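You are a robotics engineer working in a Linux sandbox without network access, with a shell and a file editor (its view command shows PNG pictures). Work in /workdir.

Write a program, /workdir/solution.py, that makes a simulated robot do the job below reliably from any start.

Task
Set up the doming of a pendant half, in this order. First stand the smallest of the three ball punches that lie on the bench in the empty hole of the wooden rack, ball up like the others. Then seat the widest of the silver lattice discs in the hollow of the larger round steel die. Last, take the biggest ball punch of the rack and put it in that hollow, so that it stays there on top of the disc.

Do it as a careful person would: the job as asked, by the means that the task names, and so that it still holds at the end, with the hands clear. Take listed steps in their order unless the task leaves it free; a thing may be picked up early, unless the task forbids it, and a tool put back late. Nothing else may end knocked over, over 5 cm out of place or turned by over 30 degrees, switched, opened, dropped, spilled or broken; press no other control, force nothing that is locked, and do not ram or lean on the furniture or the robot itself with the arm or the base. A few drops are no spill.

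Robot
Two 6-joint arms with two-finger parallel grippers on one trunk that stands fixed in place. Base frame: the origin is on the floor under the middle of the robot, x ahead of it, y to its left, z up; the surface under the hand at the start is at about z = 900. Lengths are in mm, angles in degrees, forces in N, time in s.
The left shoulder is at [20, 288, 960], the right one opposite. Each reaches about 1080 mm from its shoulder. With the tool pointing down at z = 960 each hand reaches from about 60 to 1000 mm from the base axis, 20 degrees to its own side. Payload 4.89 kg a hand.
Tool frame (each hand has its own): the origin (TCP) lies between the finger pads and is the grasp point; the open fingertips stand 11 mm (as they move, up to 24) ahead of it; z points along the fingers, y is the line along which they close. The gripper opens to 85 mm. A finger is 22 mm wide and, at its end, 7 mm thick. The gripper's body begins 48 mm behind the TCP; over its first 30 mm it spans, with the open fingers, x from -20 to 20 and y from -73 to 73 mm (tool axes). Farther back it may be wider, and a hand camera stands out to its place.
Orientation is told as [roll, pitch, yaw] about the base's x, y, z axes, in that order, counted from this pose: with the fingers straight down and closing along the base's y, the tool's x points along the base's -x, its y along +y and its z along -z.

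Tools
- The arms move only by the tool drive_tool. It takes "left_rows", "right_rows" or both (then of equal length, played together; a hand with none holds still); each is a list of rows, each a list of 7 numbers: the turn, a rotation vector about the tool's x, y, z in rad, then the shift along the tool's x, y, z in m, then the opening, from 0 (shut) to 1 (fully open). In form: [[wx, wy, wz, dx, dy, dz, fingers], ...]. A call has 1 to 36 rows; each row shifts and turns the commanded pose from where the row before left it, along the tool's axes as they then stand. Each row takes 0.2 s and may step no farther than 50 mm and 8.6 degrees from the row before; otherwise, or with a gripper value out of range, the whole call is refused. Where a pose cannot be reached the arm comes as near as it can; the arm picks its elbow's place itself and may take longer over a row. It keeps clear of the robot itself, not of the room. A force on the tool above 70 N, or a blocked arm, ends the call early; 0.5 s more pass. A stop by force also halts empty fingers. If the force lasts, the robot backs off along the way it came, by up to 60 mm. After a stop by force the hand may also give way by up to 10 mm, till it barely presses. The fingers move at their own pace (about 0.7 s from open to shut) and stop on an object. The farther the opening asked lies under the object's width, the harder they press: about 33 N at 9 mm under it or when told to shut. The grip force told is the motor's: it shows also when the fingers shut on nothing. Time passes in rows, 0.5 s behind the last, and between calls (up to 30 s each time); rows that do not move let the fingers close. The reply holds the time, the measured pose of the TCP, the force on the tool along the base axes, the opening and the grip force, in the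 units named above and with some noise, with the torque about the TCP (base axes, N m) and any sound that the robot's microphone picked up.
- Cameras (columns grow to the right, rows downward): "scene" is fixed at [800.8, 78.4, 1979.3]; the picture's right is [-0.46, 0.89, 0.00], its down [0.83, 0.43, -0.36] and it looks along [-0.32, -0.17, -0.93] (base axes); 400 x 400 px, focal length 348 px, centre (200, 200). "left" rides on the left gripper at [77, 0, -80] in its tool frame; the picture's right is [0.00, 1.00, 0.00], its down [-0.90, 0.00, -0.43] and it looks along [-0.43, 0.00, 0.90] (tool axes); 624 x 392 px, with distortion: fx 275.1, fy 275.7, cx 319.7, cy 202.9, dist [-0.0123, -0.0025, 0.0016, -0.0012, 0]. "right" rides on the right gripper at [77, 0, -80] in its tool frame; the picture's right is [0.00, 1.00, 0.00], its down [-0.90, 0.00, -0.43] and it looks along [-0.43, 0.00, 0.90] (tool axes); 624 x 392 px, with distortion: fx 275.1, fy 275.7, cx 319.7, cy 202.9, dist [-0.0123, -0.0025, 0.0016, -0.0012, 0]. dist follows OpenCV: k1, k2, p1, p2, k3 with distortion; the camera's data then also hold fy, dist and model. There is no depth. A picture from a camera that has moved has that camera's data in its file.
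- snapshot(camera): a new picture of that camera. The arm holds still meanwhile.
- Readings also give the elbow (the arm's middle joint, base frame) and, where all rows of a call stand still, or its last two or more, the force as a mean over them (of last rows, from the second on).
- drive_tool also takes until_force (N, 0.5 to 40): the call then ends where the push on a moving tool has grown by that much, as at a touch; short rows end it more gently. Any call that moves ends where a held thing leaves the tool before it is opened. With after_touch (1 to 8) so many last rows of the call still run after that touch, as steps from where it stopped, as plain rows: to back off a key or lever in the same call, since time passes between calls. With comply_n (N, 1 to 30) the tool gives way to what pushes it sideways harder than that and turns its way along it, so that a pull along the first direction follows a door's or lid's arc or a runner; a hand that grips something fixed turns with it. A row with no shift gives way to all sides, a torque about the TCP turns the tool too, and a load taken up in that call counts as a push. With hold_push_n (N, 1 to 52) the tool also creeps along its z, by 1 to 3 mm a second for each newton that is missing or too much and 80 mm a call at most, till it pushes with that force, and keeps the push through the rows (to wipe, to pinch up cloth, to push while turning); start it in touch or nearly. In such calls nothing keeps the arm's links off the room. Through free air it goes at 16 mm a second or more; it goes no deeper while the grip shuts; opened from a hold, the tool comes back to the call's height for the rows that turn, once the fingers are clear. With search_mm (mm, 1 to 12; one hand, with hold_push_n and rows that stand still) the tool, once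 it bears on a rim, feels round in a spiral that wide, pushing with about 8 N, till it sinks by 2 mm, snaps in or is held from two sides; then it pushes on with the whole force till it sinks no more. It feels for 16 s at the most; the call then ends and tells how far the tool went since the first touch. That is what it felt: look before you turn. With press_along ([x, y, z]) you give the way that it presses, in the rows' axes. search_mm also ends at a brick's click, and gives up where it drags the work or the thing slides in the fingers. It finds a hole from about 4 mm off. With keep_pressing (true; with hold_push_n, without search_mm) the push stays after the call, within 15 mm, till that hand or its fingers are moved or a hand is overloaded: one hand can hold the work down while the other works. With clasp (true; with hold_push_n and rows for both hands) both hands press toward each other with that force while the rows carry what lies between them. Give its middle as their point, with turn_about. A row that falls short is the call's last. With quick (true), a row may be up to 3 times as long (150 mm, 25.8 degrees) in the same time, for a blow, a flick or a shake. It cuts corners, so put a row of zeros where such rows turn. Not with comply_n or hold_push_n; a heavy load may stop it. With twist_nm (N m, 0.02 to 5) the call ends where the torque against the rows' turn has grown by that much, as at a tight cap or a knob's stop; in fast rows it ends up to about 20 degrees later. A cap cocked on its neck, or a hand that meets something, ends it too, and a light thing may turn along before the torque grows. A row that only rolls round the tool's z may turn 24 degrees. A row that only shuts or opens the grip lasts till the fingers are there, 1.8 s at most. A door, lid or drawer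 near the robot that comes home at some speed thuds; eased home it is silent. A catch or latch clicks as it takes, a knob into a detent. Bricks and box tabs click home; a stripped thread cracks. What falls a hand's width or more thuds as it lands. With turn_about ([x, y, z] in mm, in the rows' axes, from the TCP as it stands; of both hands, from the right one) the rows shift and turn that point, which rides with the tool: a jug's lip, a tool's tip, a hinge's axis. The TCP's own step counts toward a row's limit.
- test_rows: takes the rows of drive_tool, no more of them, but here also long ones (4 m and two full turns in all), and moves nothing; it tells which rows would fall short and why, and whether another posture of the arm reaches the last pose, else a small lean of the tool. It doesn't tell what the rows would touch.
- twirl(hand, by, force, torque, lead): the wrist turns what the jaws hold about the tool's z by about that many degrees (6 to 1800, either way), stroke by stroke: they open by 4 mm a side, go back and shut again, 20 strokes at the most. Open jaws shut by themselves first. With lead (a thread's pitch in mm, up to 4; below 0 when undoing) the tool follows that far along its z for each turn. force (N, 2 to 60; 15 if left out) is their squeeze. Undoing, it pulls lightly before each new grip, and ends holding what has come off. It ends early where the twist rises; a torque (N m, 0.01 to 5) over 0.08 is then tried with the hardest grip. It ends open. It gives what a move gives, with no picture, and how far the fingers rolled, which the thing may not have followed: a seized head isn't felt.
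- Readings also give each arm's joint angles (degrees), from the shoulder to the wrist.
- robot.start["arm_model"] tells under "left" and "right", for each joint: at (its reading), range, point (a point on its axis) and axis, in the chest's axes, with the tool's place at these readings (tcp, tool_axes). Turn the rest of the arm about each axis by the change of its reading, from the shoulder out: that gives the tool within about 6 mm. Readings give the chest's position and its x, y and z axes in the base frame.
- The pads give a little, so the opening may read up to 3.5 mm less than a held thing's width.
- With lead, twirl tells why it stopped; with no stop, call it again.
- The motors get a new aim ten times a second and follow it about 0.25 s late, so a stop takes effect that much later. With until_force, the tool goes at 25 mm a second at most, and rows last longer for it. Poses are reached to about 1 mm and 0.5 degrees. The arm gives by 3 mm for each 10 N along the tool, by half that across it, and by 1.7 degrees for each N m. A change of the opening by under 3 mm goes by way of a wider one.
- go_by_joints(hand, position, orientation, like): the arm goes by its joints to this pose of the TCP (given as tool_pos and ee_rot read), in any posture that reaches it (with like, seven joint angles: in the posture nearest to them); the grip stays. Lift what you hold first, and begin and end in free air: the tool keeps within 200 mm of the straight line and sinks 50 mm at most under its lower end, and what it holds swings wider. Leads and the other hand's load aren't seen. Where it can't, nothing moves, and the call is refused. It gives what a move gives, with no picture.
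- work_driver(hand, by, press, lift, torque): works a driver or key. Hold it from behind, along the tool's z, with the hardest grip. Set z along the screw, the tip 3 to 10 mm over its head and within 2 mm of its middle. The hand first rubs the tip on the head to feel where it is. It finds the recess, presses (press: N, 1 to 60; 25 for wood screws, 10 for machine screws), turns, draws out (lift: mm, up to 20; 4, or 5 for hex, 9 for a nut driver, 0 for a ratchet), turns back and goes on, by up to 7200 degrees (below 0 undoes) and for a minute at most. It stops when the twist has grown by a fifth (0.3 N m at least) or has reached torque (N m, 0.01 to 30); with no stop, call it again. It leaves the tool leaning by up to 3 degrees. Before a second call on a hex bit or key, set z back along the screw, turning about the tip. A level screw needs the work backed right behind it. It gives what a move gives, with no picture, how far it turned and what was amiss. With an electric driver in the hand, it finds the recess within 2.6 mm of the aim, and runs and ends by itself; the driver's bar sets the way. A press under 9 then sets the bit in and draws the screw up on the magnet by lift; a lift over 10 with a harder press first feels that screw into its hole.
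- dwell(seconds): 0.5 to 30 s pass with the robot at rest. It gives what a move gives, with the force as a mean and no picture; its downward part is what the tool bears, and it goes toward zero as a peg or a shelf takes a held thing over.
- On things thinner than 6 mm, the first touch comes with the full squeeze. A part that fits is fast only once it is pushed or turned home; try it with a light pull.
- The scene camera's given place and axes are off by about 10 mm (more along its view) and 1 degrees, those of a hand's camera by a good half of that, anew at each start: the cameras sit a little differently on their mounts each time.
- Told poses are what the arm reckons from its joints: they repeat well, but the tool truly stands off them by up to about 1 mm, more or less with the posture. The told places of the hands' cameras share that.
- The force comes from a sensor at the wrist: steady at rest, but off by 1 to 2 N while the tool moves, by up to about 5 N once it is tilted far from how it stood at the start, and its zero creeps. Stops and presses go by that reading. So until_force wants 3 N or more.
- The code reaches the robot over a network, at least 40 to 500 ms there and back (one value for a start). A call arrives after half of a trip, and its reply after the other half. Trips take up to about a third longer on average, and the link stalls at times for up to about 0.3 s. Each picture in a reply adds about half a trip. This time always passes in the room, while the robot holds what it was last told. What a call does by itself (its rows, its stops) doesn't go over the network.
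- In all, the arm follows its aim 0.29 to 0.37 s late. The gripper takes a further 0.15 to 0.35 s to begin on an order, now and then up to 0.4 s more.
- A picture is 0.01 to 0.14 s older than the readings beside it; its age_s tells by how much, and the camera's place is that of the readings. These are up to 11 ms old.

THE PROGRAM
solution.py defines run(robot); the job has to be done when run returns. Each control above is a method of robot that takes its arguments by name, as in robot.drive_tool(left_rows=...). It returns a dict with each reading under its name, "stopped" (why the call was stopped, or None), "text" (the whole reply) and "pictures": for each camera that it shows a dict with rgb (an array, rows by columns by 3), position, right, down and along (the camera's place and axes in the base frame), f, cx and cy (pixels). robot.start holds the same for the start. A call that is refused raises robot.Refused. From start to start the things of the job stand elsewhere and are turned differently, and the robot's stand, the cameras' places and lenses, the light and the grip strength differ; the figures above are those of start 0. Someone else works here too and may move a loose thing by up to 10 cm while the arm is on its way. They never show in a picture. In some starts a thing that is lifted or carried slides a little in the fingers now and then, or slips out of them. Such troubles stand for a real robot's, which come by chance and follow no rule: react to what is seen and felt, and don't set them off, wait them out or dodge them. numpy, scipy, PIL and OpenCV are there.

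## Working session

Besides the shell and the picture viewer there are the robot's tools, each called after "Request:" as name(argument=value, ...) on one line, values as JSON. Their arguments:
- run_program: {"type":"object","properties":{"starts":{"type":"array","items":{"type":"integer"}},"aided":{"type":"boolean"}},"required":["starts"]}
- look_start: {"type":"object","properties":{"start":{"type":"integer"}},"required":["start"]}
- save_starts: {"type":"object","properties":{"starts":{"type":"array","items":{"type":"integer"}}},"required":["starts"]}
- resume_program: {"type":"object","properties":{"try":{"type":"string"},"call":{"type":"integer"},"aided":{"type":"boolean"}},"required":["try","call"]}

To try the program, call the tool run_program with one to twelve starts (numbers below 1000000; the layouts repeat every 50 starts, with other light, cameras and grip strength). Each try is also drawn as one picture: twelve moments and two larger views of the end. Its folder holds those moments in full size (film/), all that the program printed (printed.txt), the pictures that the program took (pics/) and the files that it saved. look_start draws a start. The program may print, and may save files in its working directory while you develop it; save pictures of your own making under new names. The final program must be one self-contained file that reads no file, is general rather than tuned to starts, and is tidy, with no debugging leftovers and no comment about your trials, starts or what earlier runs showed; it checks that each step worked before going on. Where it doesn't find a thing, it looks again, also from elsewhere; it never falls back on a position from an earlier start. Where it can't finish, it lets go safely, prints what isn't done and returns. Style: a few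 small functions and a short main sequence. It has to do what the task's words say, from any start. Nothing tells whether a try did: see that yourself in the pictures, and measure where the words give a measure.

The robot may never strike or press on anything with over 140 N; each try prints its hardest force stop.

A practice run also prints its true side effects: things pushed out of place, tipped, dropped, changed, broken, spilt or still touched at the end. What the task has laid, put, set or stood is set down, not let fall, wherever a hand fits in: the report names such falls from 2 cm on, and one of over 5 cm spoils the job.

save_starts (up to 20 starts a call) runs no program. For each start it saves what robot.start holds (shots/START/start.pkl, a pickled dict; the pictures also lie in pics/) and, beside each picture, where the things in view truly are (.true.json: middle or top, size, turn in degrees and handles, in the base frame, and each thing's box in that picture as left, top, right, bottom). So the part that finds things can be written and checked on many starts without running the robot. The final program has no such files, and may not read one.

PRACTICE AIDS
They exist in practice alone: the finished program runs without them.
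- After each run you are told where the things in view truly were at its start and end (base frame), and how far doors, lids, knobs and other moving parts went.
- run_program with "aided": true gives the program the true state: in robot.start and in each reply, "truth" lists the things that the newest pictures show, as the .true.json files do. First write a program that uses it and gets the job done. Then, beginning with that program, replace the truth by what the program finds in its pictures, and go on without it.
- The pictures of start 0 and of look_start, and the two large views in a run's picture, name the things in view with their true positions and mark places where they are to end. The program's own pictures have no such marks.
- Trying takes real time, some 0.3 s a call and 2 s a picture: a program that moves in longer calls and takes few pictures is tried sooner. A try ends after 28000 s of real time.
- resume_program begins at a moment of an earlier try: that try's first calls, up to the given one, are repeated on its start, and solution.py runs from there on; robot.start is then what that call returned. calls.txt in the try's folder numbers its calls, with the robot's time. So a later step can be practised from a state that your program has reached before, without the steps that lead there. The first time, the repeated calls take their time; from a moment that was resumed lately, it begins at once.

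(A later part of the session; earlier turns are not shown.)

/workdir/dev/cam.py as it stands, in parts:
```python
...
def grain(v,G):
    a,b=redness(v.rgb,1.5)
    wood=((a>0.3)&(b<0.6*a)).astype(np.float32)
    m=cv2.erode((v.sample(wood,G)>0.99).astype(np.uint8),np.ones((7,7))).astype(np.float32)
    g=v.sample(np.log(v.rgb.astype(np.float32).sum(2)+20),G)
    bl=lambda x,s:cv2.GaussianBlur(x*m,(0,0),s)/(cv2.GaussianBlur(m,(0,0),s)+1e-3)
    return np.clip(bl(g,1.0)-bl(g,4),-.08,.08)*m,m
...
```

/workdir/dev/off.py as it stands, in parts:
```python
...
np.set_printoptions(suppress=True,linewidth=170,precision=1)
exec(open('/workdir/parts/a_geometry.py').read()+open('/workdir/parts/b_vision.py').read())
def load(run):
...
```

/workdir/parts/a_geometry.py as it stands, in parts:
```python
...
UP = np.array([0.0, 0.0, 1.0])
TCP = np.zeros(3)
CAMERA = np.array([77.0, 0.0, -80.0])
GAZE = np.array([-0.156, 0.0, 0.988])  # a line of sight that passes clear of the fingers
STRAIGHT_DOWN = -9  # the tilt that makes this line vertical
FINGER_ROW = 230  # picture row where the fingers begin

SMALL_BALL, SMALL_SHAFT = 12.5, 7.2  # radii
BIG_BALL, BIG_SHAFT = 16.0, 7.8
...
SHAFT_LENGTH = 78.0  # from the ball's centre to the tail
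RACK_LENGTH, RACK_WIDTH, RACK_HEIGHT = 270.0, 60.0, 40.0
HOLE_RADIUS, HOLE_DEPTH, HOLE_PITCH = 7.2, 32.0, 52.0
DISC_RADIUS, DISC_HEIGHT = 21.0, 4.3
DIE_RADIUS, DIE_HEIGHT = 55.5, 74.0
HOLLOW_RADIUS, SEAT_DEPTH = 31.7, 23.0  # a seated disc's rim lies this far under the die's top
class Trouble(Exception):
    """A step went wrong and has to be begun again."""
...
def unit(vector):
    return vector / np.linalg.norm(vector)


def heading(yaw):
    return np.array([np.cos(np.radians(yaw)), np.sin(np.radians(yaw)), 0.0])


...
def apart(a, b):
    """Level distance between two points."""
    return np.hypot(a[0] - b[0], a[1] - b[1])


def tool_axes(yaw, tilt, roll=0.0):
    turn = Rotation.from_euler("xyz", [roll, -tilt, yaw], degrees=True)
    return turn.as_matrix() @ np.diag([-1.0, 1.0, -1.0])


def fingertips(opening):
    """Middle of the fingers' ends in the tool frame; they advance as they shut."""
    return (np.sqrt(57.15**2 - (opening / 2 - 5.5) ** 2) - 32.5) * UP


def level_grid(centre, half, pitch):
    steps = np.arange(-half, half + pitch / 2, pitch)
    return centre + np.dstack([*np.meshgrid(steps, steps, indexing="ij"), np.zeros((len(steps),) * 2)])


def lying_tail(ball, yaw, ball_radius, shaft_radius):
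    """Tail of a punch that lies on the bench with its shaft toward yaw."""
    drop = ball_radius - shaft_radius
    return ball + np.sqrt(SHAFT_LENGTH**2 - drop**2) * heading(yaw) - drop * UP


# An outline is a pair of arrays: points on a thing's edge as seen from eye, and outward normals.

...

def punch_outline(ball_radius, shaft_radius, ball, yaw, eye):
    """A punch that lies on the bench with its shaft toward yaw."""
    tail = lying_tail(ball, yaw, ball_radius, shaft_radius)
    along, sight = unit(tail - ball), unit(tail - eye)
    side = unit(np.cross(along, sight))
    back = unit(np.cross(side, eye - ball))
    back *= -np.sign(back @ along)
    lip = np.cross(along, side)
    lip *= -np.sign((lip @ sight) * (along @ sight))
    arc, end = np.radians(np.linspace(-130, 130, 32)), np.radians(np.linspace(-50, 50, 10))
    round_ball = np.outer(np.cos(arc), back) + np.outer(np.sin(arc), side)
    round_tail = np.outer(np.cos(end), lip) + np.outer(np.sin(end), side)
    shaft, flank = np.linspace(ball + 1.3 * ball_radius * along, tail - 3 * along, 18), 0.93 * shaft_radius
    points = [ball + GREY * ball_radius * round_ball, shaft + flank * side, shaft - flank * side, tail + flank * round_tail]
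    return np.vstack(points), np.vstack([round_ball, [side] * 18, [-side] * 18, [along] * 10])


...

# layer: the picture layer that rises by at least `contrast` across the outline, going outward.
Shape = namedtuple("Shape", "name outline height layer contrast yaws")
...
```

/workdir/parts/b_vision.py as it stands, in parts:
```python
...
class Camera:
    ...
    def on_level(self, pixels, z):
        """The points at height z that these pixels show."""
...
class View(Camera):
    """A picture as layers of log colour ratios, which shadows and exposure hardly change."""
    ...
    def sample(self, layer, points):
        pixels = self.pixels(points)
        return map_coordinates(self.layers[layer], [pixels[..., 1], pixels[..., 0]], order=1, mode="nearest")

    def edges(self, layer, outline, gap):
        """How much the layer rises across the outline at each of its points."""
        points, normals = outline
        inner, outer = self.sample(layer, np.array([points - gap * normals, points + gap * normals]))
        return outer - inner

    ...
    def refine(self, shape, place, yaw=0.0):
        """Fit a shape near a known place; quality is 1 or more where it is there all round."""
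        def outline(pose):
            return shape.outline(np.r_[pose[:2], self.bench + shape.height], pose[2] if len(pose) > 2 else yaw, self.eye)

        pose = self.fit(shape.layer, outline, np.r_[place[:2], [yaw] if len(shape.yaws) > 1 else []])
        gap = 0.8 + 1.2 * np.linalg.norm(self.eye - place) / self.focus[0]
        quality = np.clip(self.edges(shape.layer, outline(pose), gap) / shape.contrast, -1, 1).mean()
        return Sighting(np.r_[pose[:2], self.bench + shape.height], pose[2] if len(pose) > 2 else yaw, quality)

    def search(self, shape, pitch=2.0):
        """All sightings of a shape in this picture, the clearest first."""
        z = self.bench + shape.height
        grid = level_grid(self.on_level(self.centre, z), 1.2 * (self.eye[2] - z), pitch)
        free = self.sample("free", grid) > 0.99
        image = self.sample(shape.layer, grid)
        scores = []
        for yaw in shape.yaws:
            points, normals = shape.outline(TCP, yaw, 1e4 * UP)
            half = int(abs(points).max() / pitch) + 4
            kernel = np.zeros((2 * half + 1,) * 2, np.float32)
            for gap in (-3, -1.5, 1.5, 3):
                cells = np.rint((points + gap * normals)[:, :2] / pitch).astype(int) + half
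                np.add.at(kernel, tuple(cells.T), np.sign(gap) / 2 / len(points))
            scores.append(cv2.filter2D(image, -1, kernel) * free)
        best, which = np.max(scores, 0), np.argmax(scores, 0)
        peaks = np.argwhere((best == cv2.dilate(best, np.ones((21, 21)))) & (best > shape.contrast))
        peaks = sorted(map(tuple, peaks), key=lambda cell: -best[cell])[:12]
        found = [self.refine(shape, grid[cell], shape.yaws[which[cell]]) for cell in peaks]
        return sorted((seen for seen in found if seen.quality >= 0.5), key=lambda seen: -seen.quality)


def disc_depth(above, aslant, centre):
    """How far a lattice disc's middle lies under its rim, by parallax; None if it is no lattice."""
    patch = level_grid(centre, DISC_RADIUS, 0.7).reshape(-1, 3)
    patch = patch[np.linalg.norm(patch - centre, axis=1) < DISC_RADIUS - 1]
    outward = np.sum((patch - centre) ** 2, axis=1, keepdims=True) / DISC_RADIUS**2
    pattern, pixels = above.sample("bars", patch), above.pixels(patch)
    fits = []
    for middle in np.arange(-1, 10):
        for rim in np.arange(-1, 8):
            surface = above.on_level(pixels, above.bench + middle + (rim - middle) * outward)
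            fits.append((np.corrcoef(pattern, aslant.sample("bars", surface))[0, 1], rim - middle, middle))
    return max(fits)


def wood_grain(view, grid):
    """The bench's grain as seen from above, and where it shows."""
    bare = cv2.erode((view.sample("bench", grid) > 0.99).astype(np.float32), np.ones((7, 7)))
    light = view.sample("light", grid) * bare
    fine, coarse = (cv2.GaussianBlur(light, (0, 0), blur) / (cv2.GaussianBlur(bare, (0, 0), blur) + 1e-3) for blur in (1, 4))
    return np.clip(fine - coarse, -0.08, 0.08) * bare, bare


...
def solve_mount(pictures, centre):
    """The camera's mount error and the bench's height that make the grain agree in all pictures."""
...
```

```bash
cd /workdir; grep -h -o "the force on the tool changed.*" runs/008_start0/printed.txt | head -2 | cut -c1-260
python - <<'E'
s=open('parts/a_geometry.py').read()
a=s.index('# layer: the picture layer')
s=s[:a]+'''# height: of the outline over the bench; layer: what rises by about `contrast` across it, going outward.
Shape = namedtuple("Shape", "name outline height layer contrast yaws", defaults=[[0]])
ANY_YAW = range(0, 360, 8)
SMALL_PUNCH = Shape("small punch", partial(punch_outline, SMALL_BALL, SMALL_SHAFT), SMALL_BALL, "warm", 0.3, ANY_YAW)
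BIG_PUNCH = Shape("big punch", partial(punch_outline, BIG_BALL, BIG_SHAFT), BIG_BALL, "warm", 0.27, ANY_YAW)
RACK = Shape("rack", rack_outline, RACK_HEIGHT, "untan", 0.08, range(0, 180, 3))
HOLE = Shape("empty hole", partial(circle_outline, HOLE_RADIUS), RACK_HEIGHT, "light", 0.9)
SMALL_IN_RACK = Shape("small ball", partial(ball_outline, SMALL_BALL), RACKED_BALL_HEIGHT, "warm", 0.25)
BIG_IN_RACK = Shape("big ball", partial(ball_outline, BIG_BALL), RACKED_BALL_HEIGHT, "warm", 0.25)
DISC = Shape("lattice disc", partial(circle_outline, DISC_RADIUS), DISC_HEIGHT, "warm", 0.2)
DIE = Shape("large die", partial(circle_outline, HOLLOW_RADIUS), DIE_HEIGHT, "light", 0.7)
SEATED_DISC = Shape("seated disc", partial(circle_outline, DISC_RADIUS), DIE_HEIGHT - SEAT_DEPTH, "gloom", 0.4)

Sighting = namedtuple("Sighting", "place yaw quality")
LIKELY, SURE = 0.55, 0.85  # qualities of a sighting

# What a hand holds: a point of it in the tool frame, that point's height and the hand's tilt
# when it lies on the bench, its width in the grip, and how far it may hang under the TCP.
Load = namedtuple("Load", "point height tilt width hang")

'''
s=s.replace("DISC_RADIUS, DISC_HEIGHT =","RACKED_BALL_HEIGHT = RACK_HEIGHT - HOLE_DEPTH + SHAFT_LENGTH\nDISC_RADIUS, DISC_HEIGHT =")
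s=s.replace('''def punch_outline(ball_radius, shaft_radius, ball, yaw, eye):
    """A punch that lies on the bench with its shaft toward yaw."""
    tail = lying_tail(ball, yaw, ball_radius, shaft_radius)
    along, sight = unit(tail - ball), unit(tail - eye)
''','''def punch_outline(ball_radius, shaft_radius, ball, yaw, eye, rise=None):
    """A punch with its shaft toward yaw: lying on the bench, or with its tail this far over the ball."""
    along = shaft_direction(yaw, shaft_radius - ball_radius if rise is None else rise)
    tail = ball + SHAFT_LENGTH * along
    sight = unit(tail - eye)
''')
a=s.index('def lying_tail'); b=s.index('# An outline is')
s=s[:a]+'''def shaft_direction(yaw, rise):
    return np.sqrt(1 - (rise / SHAFT_LENGTH) ** 2) * heading(yaw) + rise / SHAFT_LENGTH * UP


'''+s[b:]
s=s.replace("FINGER_ROW = 230","GAZE_ASIDE = np.array([-0.143, 0.39, 0.91])  # one that also passes the big ball when it is held\nFINGER_HALF_WIDTH = 11.0\nFINGER_ROW = 230")
open('parts/a_geometry.py','w').write(s)
s=open('parts/b_vision.py').read()
s=s.replace("seen.quality >= 0.5","seen.quality >= LIKELY").replace("(best > shape.contrast))","(best > shape.contrast / 3))").replace("quality is 1 or more where it is there all round","the quality is 1 where its whole outline shows")
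a=s.index('def disc_depth'); b=s.index('def wood_grain')
s=s[:a]+'''def lattice_sag(above, aslant, centre):
    """How far a lattice disc's middle lies under its rim, by parallax; 0 if it is no lattice."""
    patch = level_grid(centre, DISC_RADIUS, 0.7).reshape(-1, 3)
    patch = patch[np.linalg.norm(patch - centre, axis=1) < DISC_RADIUS - 1]
    outward = np.sum((patch - centre) ** 2, axis=1, keepdims=True) / DISC_RADIUS**2
    pattern, pixels = above.sample("bars", patch), above.pixels(patch)
    fits = []
    for middle in np.arange(-1, 10, 0.5):
        for rim in np.arange(-1, 8, 0.5):
            surface = above.on_level(pixels, above.bench + middle + (rim - middle) * outward)
            fits.append((np.corrcoef(pattern, aslant.sample("bars", surface))[0, 1], rim - middle))
    likeness, sag = max(fits)
    return sag if likeness > 0.5 else 0.0


def clearance_map(view, centre, half, pitch=2.0):
    """A function that tells how far points on the bench are from anything that is not bare wood."""
    grid = level_grid(np.r_[centre[:2], view.bench], half, pitch)
    taken = cv2.morphologyEx((view.sample("bench", grid) < 0.5).astype(np.uint8), cv2.MORPH_OPEN, np.ones((3, 3)))
    return grid, taken


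'''+s[b:]
a=s.index('def clearance_map'); b=s.index('def wood_grain')
s=s[:a]+'''def clearance(view, points, ignore=None):
    """How far each point lies from anything that is not bare bench, leaving out a disc at `ignore`."""
    pitch = 2.0
    grid = level_grid(np.r_[points.reshape(-1, 3).mean(0)[:2], view.bench], 400, pitch)
    taken = view.sample("bench", grid) < 0.5
    if ignore is not None:
        taken &= np.linalg.norm(grid - ignore, axis=2) > DISC_RADIUS + 5
    taken = cv2.morphologyEx(taken.astype(np.uint8), cv2.MORPH_OPEN, np.ones((3, 3)))
    room = pitch * cv2.distanceTransform(1 - taken, cv2.DIST_L2, 5)
    return map_coordinates(room, np.moveaxis((points - grid[0, 0])[..., :2] / pitch, -1, 0), order=1)


'''+s[b:]
open('parts/b_vision.py','w').write(s)
E
cat > parts/c_hand.py <<'E'

# ---------------------------------------------------------------- a hand

class Hand:
    """One arm with its gripper and camera."""

    def __init__(self, robot, side):
        self.robot, self.side = robot, side
        self.outward = 1 if side == "left" else -1
        self.mount, self.bench = np.zeros(6), 900.0
        self.opening, self.load = 85.0, None
        self.last_seen = {}
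        self.read(robot.start)

    def read(self, reply):
        self.pos = np.array(reply[f"{self.side}_tool_pos"], float)
        self.joints = np.array(reply[f"{self.side}_joint angles"], float)
        self.width = reply[f"{self.side}_width"]
        roll, pitch, yaw = reply[f"{self.side}_ee_rot"]
        wound = self.outward * (self.joints[6] - self.joints[0])
        self.yaw, self.tilt = yaw + 360 * round((wound - yaw) / 360), -pitch
        self.axes = tool_axes(yaw, -pitch, roll)

    def at(self, point):
        """Where a point of the tool frame is."""
        return self.pos + self.axes @ point

    def in_tool(self, place):
        """A place between the shut fingers as a point of the tool frame."""
        return (place - self.pos) @ self.axes * [1, 0, 1]

    def reaches(self, goal, yaw, tilt, point=TCP):
        """Whether the joints allow this pose, with the upper arm clear of the bench's edge."""
        model = {key: np.array(value) for key, value in self.robot.start["arm_model"][self.side].items()}
        real = np.flatnonzero(model["axis"].any(axis=1))
        low, high = model["range"][real].T + [[3], [-3]]
        low[0], low[2] = -22, 15
        axes = tool_axes(yaw, tilt)
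        target = goal - axes @ point - self.robot.start["chest position"]

        def misfit(angles):
            pos, turned = model["tcp"], model["tool_axes"].T
            turns = Rotation.from_rotvec(model["axis"][real] * np.radians(angles - model["at"][real])[:, None])
            for turn, pivot in zip(turns.as_matrix()[::-1], model["point"][real][::-1]):
                pos, turned = pivot + turn @ (pos - pivot), turn @ turned
            return np.r_[pos - target, 200 * (turned - axes).ravel()]

        seed = np.r_[model["at"][real][:5], self.outward * yaw]
        solved = least_squares(misfit, np.clip(seed, low + 1, high - 1), bounds=(low, high), max_nfev=40)
        return solved.cost < 1 and abs(self.outward * (solved.x[5] - solved.x[0]) - yaw) < 120

    def first_reachable(self, goal, poses, point=TCP):
        """The first (yaw, tilt) in which the hand can bring this point to the goal."""
        for yaw, tilt in poses:
            if self.reaches(goal, yaw, tilt, point):
                return yaw, tilt
        raise Trouble(f"the {self.side} hand cannot reach {np.round(goal)}")

    def drive(self, rows, **options):
        """Run the rows; tell whether a touch that was asked for ended them."""
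        for first in range(0, len(rows), 36):
            reply = self.robot.drive_tool(**{f"{self.side}_rows": rows[first:first + 36]}, **options)
            self.read(reply)
            if self.load and self.width < self.load.width - 4:
                self.load = None
                raise Trouble("it slipped out of the fingers")
            if reply["stopped"] and not options:
                raise Trouble(reply["stopped"])
            if reply["stopped"]:
                return True
        return False

    def move(self, goal, yaw=None, tilt=None, point=TCP, step=40, turn=6, **options):
        """Bring a point of the tool frame to the goal in a straight line, in rows of this step and turn."""
        start = np.r_[self.at(point), self.yaw, self.tilt]
        end = np.r_[goal, self.yaw if yaw is None else yaw, self.tilt if tilt is None else tilt]
        count = int(max(np.linalg.norm((end - start)[:3]) / step, np.linalg.norm((end - start)[3:]) / turn)) + 1
        pos, axes, rows = self.pos, self.axes, []
        for pose in np.linspace(start, end, count + 1)[1:]:
            next_axes = tool_axes(*pose[3:])
            next_pos = pose[:3] - next_axes @ point
            spin, shift = Rotation.from_matrix(axes.T @ next_axes).as_rotvec(), (next_pos - pos) @ axes / 1000
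            rows.append(np.r_[spin, shift, self.opening / 85].tolist())
            pos, axes = next_pos, next_axes
        return self.drive(rows, **options)

    def feel(self, goal, point, step=1.0, force=3.5):
        """Move gently toward the goal; tell whether something was touched on the way."""
        return self.move(goal, point=point, step=step, until_force=force)

    def travel_height(self):
        return self.bench + 125 + (self.load.hang if self.load else 25)

    def rise(self):
        if self.pos[2] < self.travel_height() - 10:
            self.move(np.r_[self.pos[:2], self.travel_height()], step=25)

    def fly(self, goal, yaw, tilt, point=TCP):
        """Go to a pose over the top of everything that stands on the bench."""
        pos = goal - tool_axes(yaw, tilt) @ point
        self.rise()
        if pos[2] < self.travel_height() - 10:
            self.move(np.r_[pos[:2], self.travel_height()], yaw, tilt)
        self.move(pos, yaw, tilt, step=30)

    def park(self):
        self.fly(np.array([400, 320 * self.outward, self.bench + 250]), 0, 0)

    def grip(self, opening):
        self.opening = float(opening)
        self.drive([[0, 0, 0, 0, 0, 0, self.opening / 85]], **({} if self.load else {"quick": False}))

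    def take(self, load, opening=0):
        """Shut the fingers on a thing and make sure that it is in them."""
        self.grip(opening)
        if abs(self.width - load.width) > 2.5:
            raise Trouble(f"the grip closed on {self.width:.0f} mm, not {load.width:.0f} mm")
        self.load = load

    def release(self, opening, back=50):
        """Open the fingers and draw them straight back."""
        self.load = None
        self.grip(opening)
        self.move(self.at(-back * UP), step=10)

    def picture(self):
        self.read(self.robot.dwell(seconds=0.5))
        return self.robot.snapshot(camera=self.side)["pictures"][self.side]

    def look(self):
        return View(self.picture(), self.mount, self.bench)

    def inspect(self, place, distance, yaw=0, tilt=STRAIGHT_DOWN, gaze=GAZE):
        """Look at a place from this distance, as near to the given orientation as the arm allows."""
        point = CAMERA + distance * gaze
        poses = [(yaw + swing, tilt + lean) for lean in (0, 10, 20, 30) for swing in (0, 60 * self.outward)]
        self.fly(place, *self.first_reachable(place, poses, point), point)
        return self.look()

    def calibrate(self):
        """Find how the camera sits and how high the bench is, from several views of its grain."""
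        for x, y in ((430, 200), (400, 80), (500, 120)):
            centre, pictures = np.array([x, y * self.outward, self.bench]), []
            for yaw, tilt, distance in ((0, 0, 260), (60, 0, 260), (50, -25, 260), (0, -25, 320),
                                        (-50, -25, 260), (-60, 0, 260), (0, 25, 330), (0, 10, 220)):
                self.fly(centre, yaw, tilt, CAMERA + distance * GAZE)
                pictures.append(self.picture())
            mount, bench, agreeing = solve_mount(pictures, centre)
            if agreeing > 500:
                self.mount, self.bench = mount, bench
                return
        raise Trouble(f"the {self.side} camera could not be calibrated")

E
sed -i 's/, \*\*({} if self.load else {"quick": False}))/)/' parts/c_hand.py
cat > parts/d_task.py <<'E'

# ---------------------------------------------------------------- finding things

def viewpoints(hand, shape):
    """Places on the bench to look at, beginning where the thing was last seen."""
    places = [np.array([x, y * hand.outward, hand.bench]) for y in (230, 0, 380, -200) for x in (480, 640, 780, 340)]
    if shape.name not in hand.last_seen:
        return places
    last = np.r_[hand.last_seen[shape.name][:2], hand.bench]
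    return [last] + sorted(places, key=partial(apart, last))


def close_look(hand, shape, place, distance, gaze):
    """Look from right above a place until the thing stays where it was just seen."""
    for _ in range(4):
        view = hand.inspect(place, distance, gaze=gaze)
        found = [seen for seen in view.search(shape) if seen.quality >= SURE and apart(seen.place, place) < 130]
        if not found:
            break
        seen = max(found, key=lambda seen: seen.quality - apart(seen.place, place) / 1000)
        if apart(seen.place, place) < 15:
            return seen, view
        place = seen.place
    raise Trouble(f"no {shape.name} at {np.round(place)}")


def sightings(hand, shape, distance=220, gaze=GAZE):
    """Yield each thing of this shape with a close view of it, looking from one place after another."""
    tried = []
    for spot in viewpoints(hand, shape):
        try:
            hints = hand.inspect(spot, 340, gaze=gaze).search(shape)
        except Trouble:
            continue
        for hint in hints[:3]:
            if any(apart(hint.place, place) < 15 for place in tried):
                continue
            tried.append(hint.place)
            try:
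                yield close_look(hand, shape, hint.place, distance, gaze)
            except Trouble:
                continue


def find(hand, shape, distance=220, gaze=GAZE):
    for seen, view in sightings(hand, shape, distance, gaze):
        hand.last_seen[shape.name] = seen.place
        return seen, view
    raise Trouble(f"the {shape.name} is nowhere to be seen")


def confirm(hand, shape, seen):
    """Measure a thing once more from where the hand is now, in case it was moved."""
    again = hand.look().refine(shape, seen.place, seen.yaw)
    if again.quality < 0.75 or apart(again.place, seen.place) > 5:
        raise Trouble(f"the {shape.name} has been moved")
    return again


def read_rack(hand, *shapes):
    """The yaw that faces the rack, and for each shape the hole or ball of the rack most like it."""
    rack, view = find(hand, RACK, 280)
    holes = [rack.place + index * HOLE_PITCH * heading(rack.yaw) for index in range(-2, 3)]
    best = [max((view.refine(shape, hole) for hole in holes), key=lambda seen: seen.quality) for shape in shapes]
    return (rack.yaw % 180 - 90, *best)


def disc_yaws(view, disc, die):
    """Yaws for gripping the disc, those that leave the most room round fingers and camera first."""
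    yaws = np.arange(-150, 151, 10)
    ahead, beside = (np.array([heading(yaw + turn) for yaw in yaws]) for turn in (0, 90))
    fingers = [clearance(view, disc + side * 30 * beside, ignore=disc) - 13 for side in (1, -1)]
    knuckles = [clearance(view, disc + side * 50 * beside, ignore=disc) - 5 for side in (1, -1)]
    body = [np.linalg.norm((disc + offset - die)[:, :2], axis=1) - DIE_RADIUS - radius
            for offset, radius in ((-85 * ahead, 32), (50 * beside, 22), (-50 * beside, 22))]
    room = np.min(fingers + knuckles + body, axis=0)
    return yaws[np.argsort(abs(yaws) / 100 - np.minimum(room, 20))]


def find_disc(hand, die):
    """The widest lattice disc is the shallow dish; the others are flat or fully domed."""
    for disc, view in sightings(hand, DISC):
        yaws = disc_yaws(view, disc.place, die)
        if lattice_sag(view, hand.inspect(disc.place, 220, np.clip(yaws[0], -90, 90), 18), disc.place) > 1.5:
            hand.last_seen[DISC.name] = disc.place
            return disc, yaws
    raise Trouble("the dished lattice disc is nowhere to be seen")


# ---------------------------------------------------------------- picking up and putting down

def put_down(hand):
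    """Lay what the hand holds on a free stretch of bench that both hands reach; tell where."""
    load, best = hand.load, []
    for x, y in ((400, 50), (400, -120), (520, 0)):
        centre = np.array([x, y, hand.bench])
        spots = level_grid(centre, 120, 10).reshape(-1, 3)
        strips = spots[:, None] + np.outer(np.arange(-90, 111, 10), heading(90))
        room = clearance(hand.inspect(centre, 340), strips).min(axis=1)
        best.append(max(zip(np.minimum(room, 60) - np.linalg.norm(spots - centre, axis=1) / 50, spots.tolist())))
        if best[-1][0] > 40:
            break
    spot = max(best)[1] + load.height * UP
    hand.fly(spot + 40 * UP, -90, load.tilt, load.point)
    hand.feel(spot + 8 * UP, load.point, step=3) or hand.feel(spot - 10 * UP, load.point)
    hand.release(load.width + 18)
    return spot


def pick_punch(hand, shape, ball_radius, shaft_radius, grip_at, turn, tilt):
    """Grip a lying punch by its shaft, this far from the ball; give ball and tail in the tool frame."""
    punch, _ = find(hand, shape)
    tips = fingertips(2 * shaft_radius)
    lowest = hand.bench + 1.5 + FINGER_HALF_WIDTH * abs(np.sin(np.radians(tilt)))

    def grasp():
        return np.r_[(punch.place + grip_at * heading(punch.yaw))[:2], lowest]

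    wanted = (punch.yaw + turn + 180) % 360 - 180
    poses = [(wanted + miss + wind, tilt) for miss in (0, 5, -5, 10, -10) for wind in (0, 360, -360)]
    yaw, _ = hand.first_reachable(grasp(), poses, tips)
    hand.grip(2 * ball_radius + 8)
    hand.fly(grasp() + 60 * UP, yaw, tilt, tips)
    punch = confirm(hand, shape, punch)
    if hand.feel(grasp() + 8 * UP, tips, step=5) or hand.feel(grasp(), tips, step=2):
        raise Trouble(f"something is in the way at the {shape.name}")
    ball = hand.in_tool(punch.place)
    tail = hand.in_tool(punch.place + SHAFT_LENGTH * shaft_direction(punch.yaw, shaft_radius - ball_radius))
    hand.take(Load(ball, ball_radius, tilt, 2 * shaft_radius, 70))
    return ball, tail


def pick_disc(hand, die):
    """Pinch the disc by its rim with the fingertips right down on the bench."""
    disc, yaws = find_disc(hand, die)
    tips, tilt = fingertips(50), 5
    yaw, _ = hand.first_reachable(disc.place, [(yaw, tilt) for yaw in yaws[:8]], tips)
    hand.grip(50)
    hand.fly(disc.place + 50 * UP, yaw, tilt, tips)
    foot = np.r_[confirm(hand, DISC, disc).place[:2], hand.bench]
    hand.feel(foot + 7 * UP, tips, step=5) or hand.feel(foot - 4 * UP, tips, step=0.6, force=3)
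    if hand.at(tips)[2] > hand.bench + 3.5:
        raise Trouble("something is in the way at the disc")
    hand.move(hand.pos + 1.5 * UP)
    hand.take(Load(hand.in_tool(foot), 0, tilt, 2 * DISC_RADIUS - 1.3, 25), opening=32)


# ---------------------------------------------------------------- the steps and their checks

def stand_small_punch(hand):
    ball, tail = pick_punch(hand, SMALL_PUNCH, SMALL_BALL, SMALL_SHAFT, grip_at=32, turn=180, tilt=-36)
    yaw, hole = read_rack(hand, HOLE)
    hole = hand.inspect(hole.place, 220, yaw).refine(HOLE, hole.place)
    if hole.quality < SURE:
        raise Trouble("the rack shows no empty hole")
    shaft = unit(tail - ball)
    upright = np.degrees(np.arctan2(shaft[0], shaft[2]))
    hand.fly(hole.place + 15 * UP, yaw, upright, tail)
    hand.feel(hole.place + 5 * UP, tail, step=2) or hand.move(
        hole.place - (HOLE_DEPTH + 4) * UP, yaw, upright, tail, step=1.2, until_force=4)
    if hand.at(tail)[2] > hole.place[2] - 20:
        hand.drive([[0] * 7] * 10, hold_push_n=8, search_mm=6, press_along=shaft.tolist())
    if hand.at(tail)[2] > hole.place[2] - 12:
        raise Trouble("the small punch does not go into the hole")
    hand.release(2 * SMALL_BALL + 7, back=60)


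def small_punch_stands(hand):
    _, hole, ball = read_rack(hand, HOLE, SMALL_IN_RACK)
    return hole.quality < SURE <= ball.quality


def seat_disc(hand):
    pick_disc(hand, find(hand, DIE)[0].place)
    foot, die = hand.load.point, find(hand, DIE)[0]
    leans = [(0, tilt) for tilt in range(hand.load.tilt, 25, 3)]
    hand.fly(die.place + 35 * UP, *hand.first_reachable(die.place + 100 * UP, leans, foot), foot)
    top = confirm(hand, DIE, die).place
    hand.move(top + 10 * UP, *hand.first_reachable(top + 10 * UP, leans, foot), foot, step=10)
    hand.feel(top - 25 * UP, foot, step=0.8, force=3)
    if hand.at(foot)[2] > top[2] - 2:
        raise Trouble("the disc does not go into the hollow")
    hand.release(2 * DISC_RADIUS + 2)


def lattice_in_hollow(view, die):
    disc = view.refine(SEATED_DISC, die.place)
    bars = view.sample("bars", level_grid(disc.place, 12, 0.7)).std()
    print("DBG seated", round(disc.quality, 2), round(bars, 3), round(apart(disc.place, die.place), 1))
    return disc.quality > LIKELY and bars > 0.15 and apart(disc.place, die.place) < 10


def disc_is_seated(hand):
    die, view = find(hand, DIE)
    return lattice_in_hollow(view, die)


def lay_out_big_punch(hand, other):
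    """The rack offers only the ball, so the punch is laid down for the other hand to take by its shaft."""
    yaw, ball = read_rack(hand, BIG_IN_RACK)
    if ball.quality < SURE:
        raise Trouble("the big ball does not show in the rack")
    pads = fingertips(2 * BIG_BALL) - 12 * UP
    hand.grip(2 * BIG_BALL + 18)
    hand.fly(ball.place, yaw, -50, pads + 60 * UP)
    centre = confirm(hand, BIG_IN_RACK, ball).place
    if hand.feel(centre, pads, step=5, force=5):
        raise Trouble("something is in the way at the big ball")
    hand.take(Load(pads, BIG_BALL, 34, 2 * BIG_BALL, 90))
    if hand.feel(centre + (HOLE_DEPTH + 12) * UP, pads, step=5, force=10):
        hand.feel(centre, pads)
        hand.release(2 * BIG_BALL + 18)
        raise Trouble("the big punch sticks in the rack")
    other.last_seen[BIG_PUNCH.name] = centre
    other.last_seen[BIG_PUNCH.name] = put_down(hand)


def big_punch_is_out(hand):
    _, ball = read_rack(hand, BIG_IN_RACK)
    return ball.quality < SURE


def rest_big_punch(hand):
    """Set the ball on the disc, then lean the shaft over until the hollow's rim bears it."""
    ball, _ = pick_punch(hand, BIG_PUNCH, BIG_BALL, BIG_SHAFT, grip_at=55, turn=0, tilt=0)
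    die, view = find(hand, DIE, gaze=GAZE_ASIDE)
    yaw, tilt = hand.first_reachable(die.place + 100 * UP, [(yaw, 42) for yaw in (-45, 45, 0, -90)], ball)
    seat = die.place - 4 * heading(yaw) - BALL_DEPTH * UP
    hand.fly(seat + 55 * UP, yaw, tilt, ball)
    hand.feel(seat + 10 * UP, ball, step=4) or hand.feel(seat - 10 * UP, ball, step=0.8, force=3)
    print("DBG ball", (hand.at(ball) - seat).round(1))
    if hand.at(ball)[2] > seat[2] + 18:
        raise Trouble("the big ball does not go into the hollow")
    hand.move(hand.at(ball), yaw, 24, ball, turn=0.5, until_force=3)
    hand.release(2 * BIG_BALL + 4)


def big_punch_rests(hand):
    die, view = find(hand, DIE)
    ball = die.place - BALL_DEPTH * UP
    outlines = [punch_outline(BIG_BALL, BIG_SHAFT, ball - back * heading(yaw), yaw, view.eye, rise=36)
                for yaw in range(0, 360, 3) for back in (-3, 0, 3, 6)]
    best = max(np.median(abs(view.edges("light", outline, 2))[32:]) for outline in outlines)
    print("DBG rests", round(best, 2))
    return best > 0.25


# ---------------------------------------------------------------- the job

def let_go(hand):
    """Free the hand after a mishap, setting down whatever it still holds."""
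    try:
        if hand.load:
            put_down(hand)
    except Trouble as trouble:
        print(f"While putting down: {trouble}")
    if hand.load:
        hand.feel(hand.pos - 300 * UP, TCP, step=3)
    hand.release(min(max(hand.width + 15, hand.opening), 85), back=15)


def achieve(hand, step, check, tries=5):
    """Do a step, again if need be, until its check sees that it is done."""
    for _ in range(tries):
        try:
            step(hand)
        except (Trouble, hand.robot.Refused) as trouble:
            print(f"Starting over: {trouble}")
            let_go(hand)
        if check(hand):
            return True
    return False


def run(robot):
    left, right = Hand(robot, "left"), Hand(robot, "right")
    steps = [("stand the small punch in the rack", left, stand_small_punch, small_punch_stands),
             ("seat the disc in the die", right, seat_disc, disc_is_seated),
             ("take the big punch from the rack", left, partial(lay_out_big_punch, other=right), big_punch_is_out),
             ("rest the big punch on the disc", right, rest_big_punch, big_punch_rests)]
    try:
        for hand in (left, right):
            hand.calibrate()
            hand.park()
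        while steps:
            _, hand, step, check = steps[0]
            done = achieve(hand, step, check)
            hand.park()
            if not done:
                break
            steps.pop(0)
    except (Trouble, robot.Refused) as trouble:
        print(f"Giving up: {trouble}")
    print("Not done: " + "; ".join(name for name, *_ in steps) if steps else "The doming is set up.")
E
sed -i 's/^HOLLOW_RADIUS, SEAT_DEPTH = .*/HOLLOW_RADIUS = 31.7\nSEAT_DEPTH, BALL_DEPTH = 23.0, 9.0  # under the die'"'"'s top: the seated disc'"'"'s rim, the centre of the ball on it/' parts/a_geometry.py
cat > build.sh <<'E'
cd /workdir; cat parts/a_geometry.py parts/b_vision.py parts/c_hand.py parts/d_task.py > solution.py
[ "$1" = final ] || cat parts/spy.py >> solution.py
python -c "import ast;ast.parse(open('solution.py').read())"; wc -l solution.py
E
sh build.sh
cat > t9.py <<'E'
import pickle,time
exec(open('solution.py').read())
class R: start=pickle.load(open('shots/0/start.pkl','rb'))
h=Hand(R,'right'); l=Hand(R,'left')
t=time.time()
for P in([900,-200,974],[900,-300,974],[1000,-200,974],[593,-345,974],[591,-498,904],[437,-420,904],[720,-149,904],[780,-380,900],[340,-380,900]):
    P=np.array(P,float); o=[]
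    for d,g in((220,GAZE),(340,GAZE),(220,GAZE_ASIDE)):
        try: o.append(h.first_reachable(P,[(s,-9+x) for x in(0,10,20,30) for s in(0,-60)],CAMERA+d*g))
        except Trouble: o.append(None)
    for z in(100,10):
        try: o.append(h.first_reachable(P+z*UP,[(0,x) for x in range(5,25,3)],22*UP))
        except Trouble: o.append(None)
    print(P,o)
print([(y,bool(l.reaches(np.array([430,100,910.]),y,-36))) for y in(-210,-200,-190,-180,-150,-90,0,90,150,160,170,180,200)],time.time()-t)
E
python t9.py
```

```text
the force on the tool changed by as much as was asked; the commanded pose now lies on the row's line, as far along as the tool got F [3.5, -0.1, 0.4] w 13.7 q [4.3, 5.9, 0.0, 143.2, 199.4, 94.6, 4.1] t 62.8 []
the force on the tool changed by as much as was asked; the commanded pose now lies on the row's line, as far along as the tool got F [-0.1, -0.7, 2.2] w 40.4 q [2.9, 37.5, 0.0, 67.1, 119.6, 91.0, 2.7] t 97.7 []
805 solution.py
[ 900. -200.  974.] [(0, 21), (0, 21), (-60, -9), (0, 8), (0, 5)]
[ 900. -300.  974.] [(0, 11), (0, 21), (-60, -9), (0, 5), (0, 5)]
[1000. -200.  974.] [None, None, None, None, (0, 20)]
[ 593. -345.  974.] [(0, -9), (0, -9), (0, -9), (0, 5), (0, 5)]
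[ 591. -498.  904.] [(0, -9), (0, -9), None, None, None]
[ 437. -420.  904.] [(0, -9), (0, -9), None, (0, 5), (0, 5)]
[ 720. -149.  904.] [(0, -9), (-60, -9), (0, -9), (0, 5), (0, 5)]
[ 780. -380.  900.] [(0, -9), (-60, -9), (0, -9), (0, 5), (0, 5)]
[ 340. -380.  900.] [(0, -9), (0, -9), None, (0, 5), (0, 5)]
[(-210, False), (-200, False), (-190, True), (-180, True), (-150, True), (-90, True), (0, True), (90, True), (150, False), (160, False), (170, False), (180, False), (200, False)] 0.6114518642425537
```

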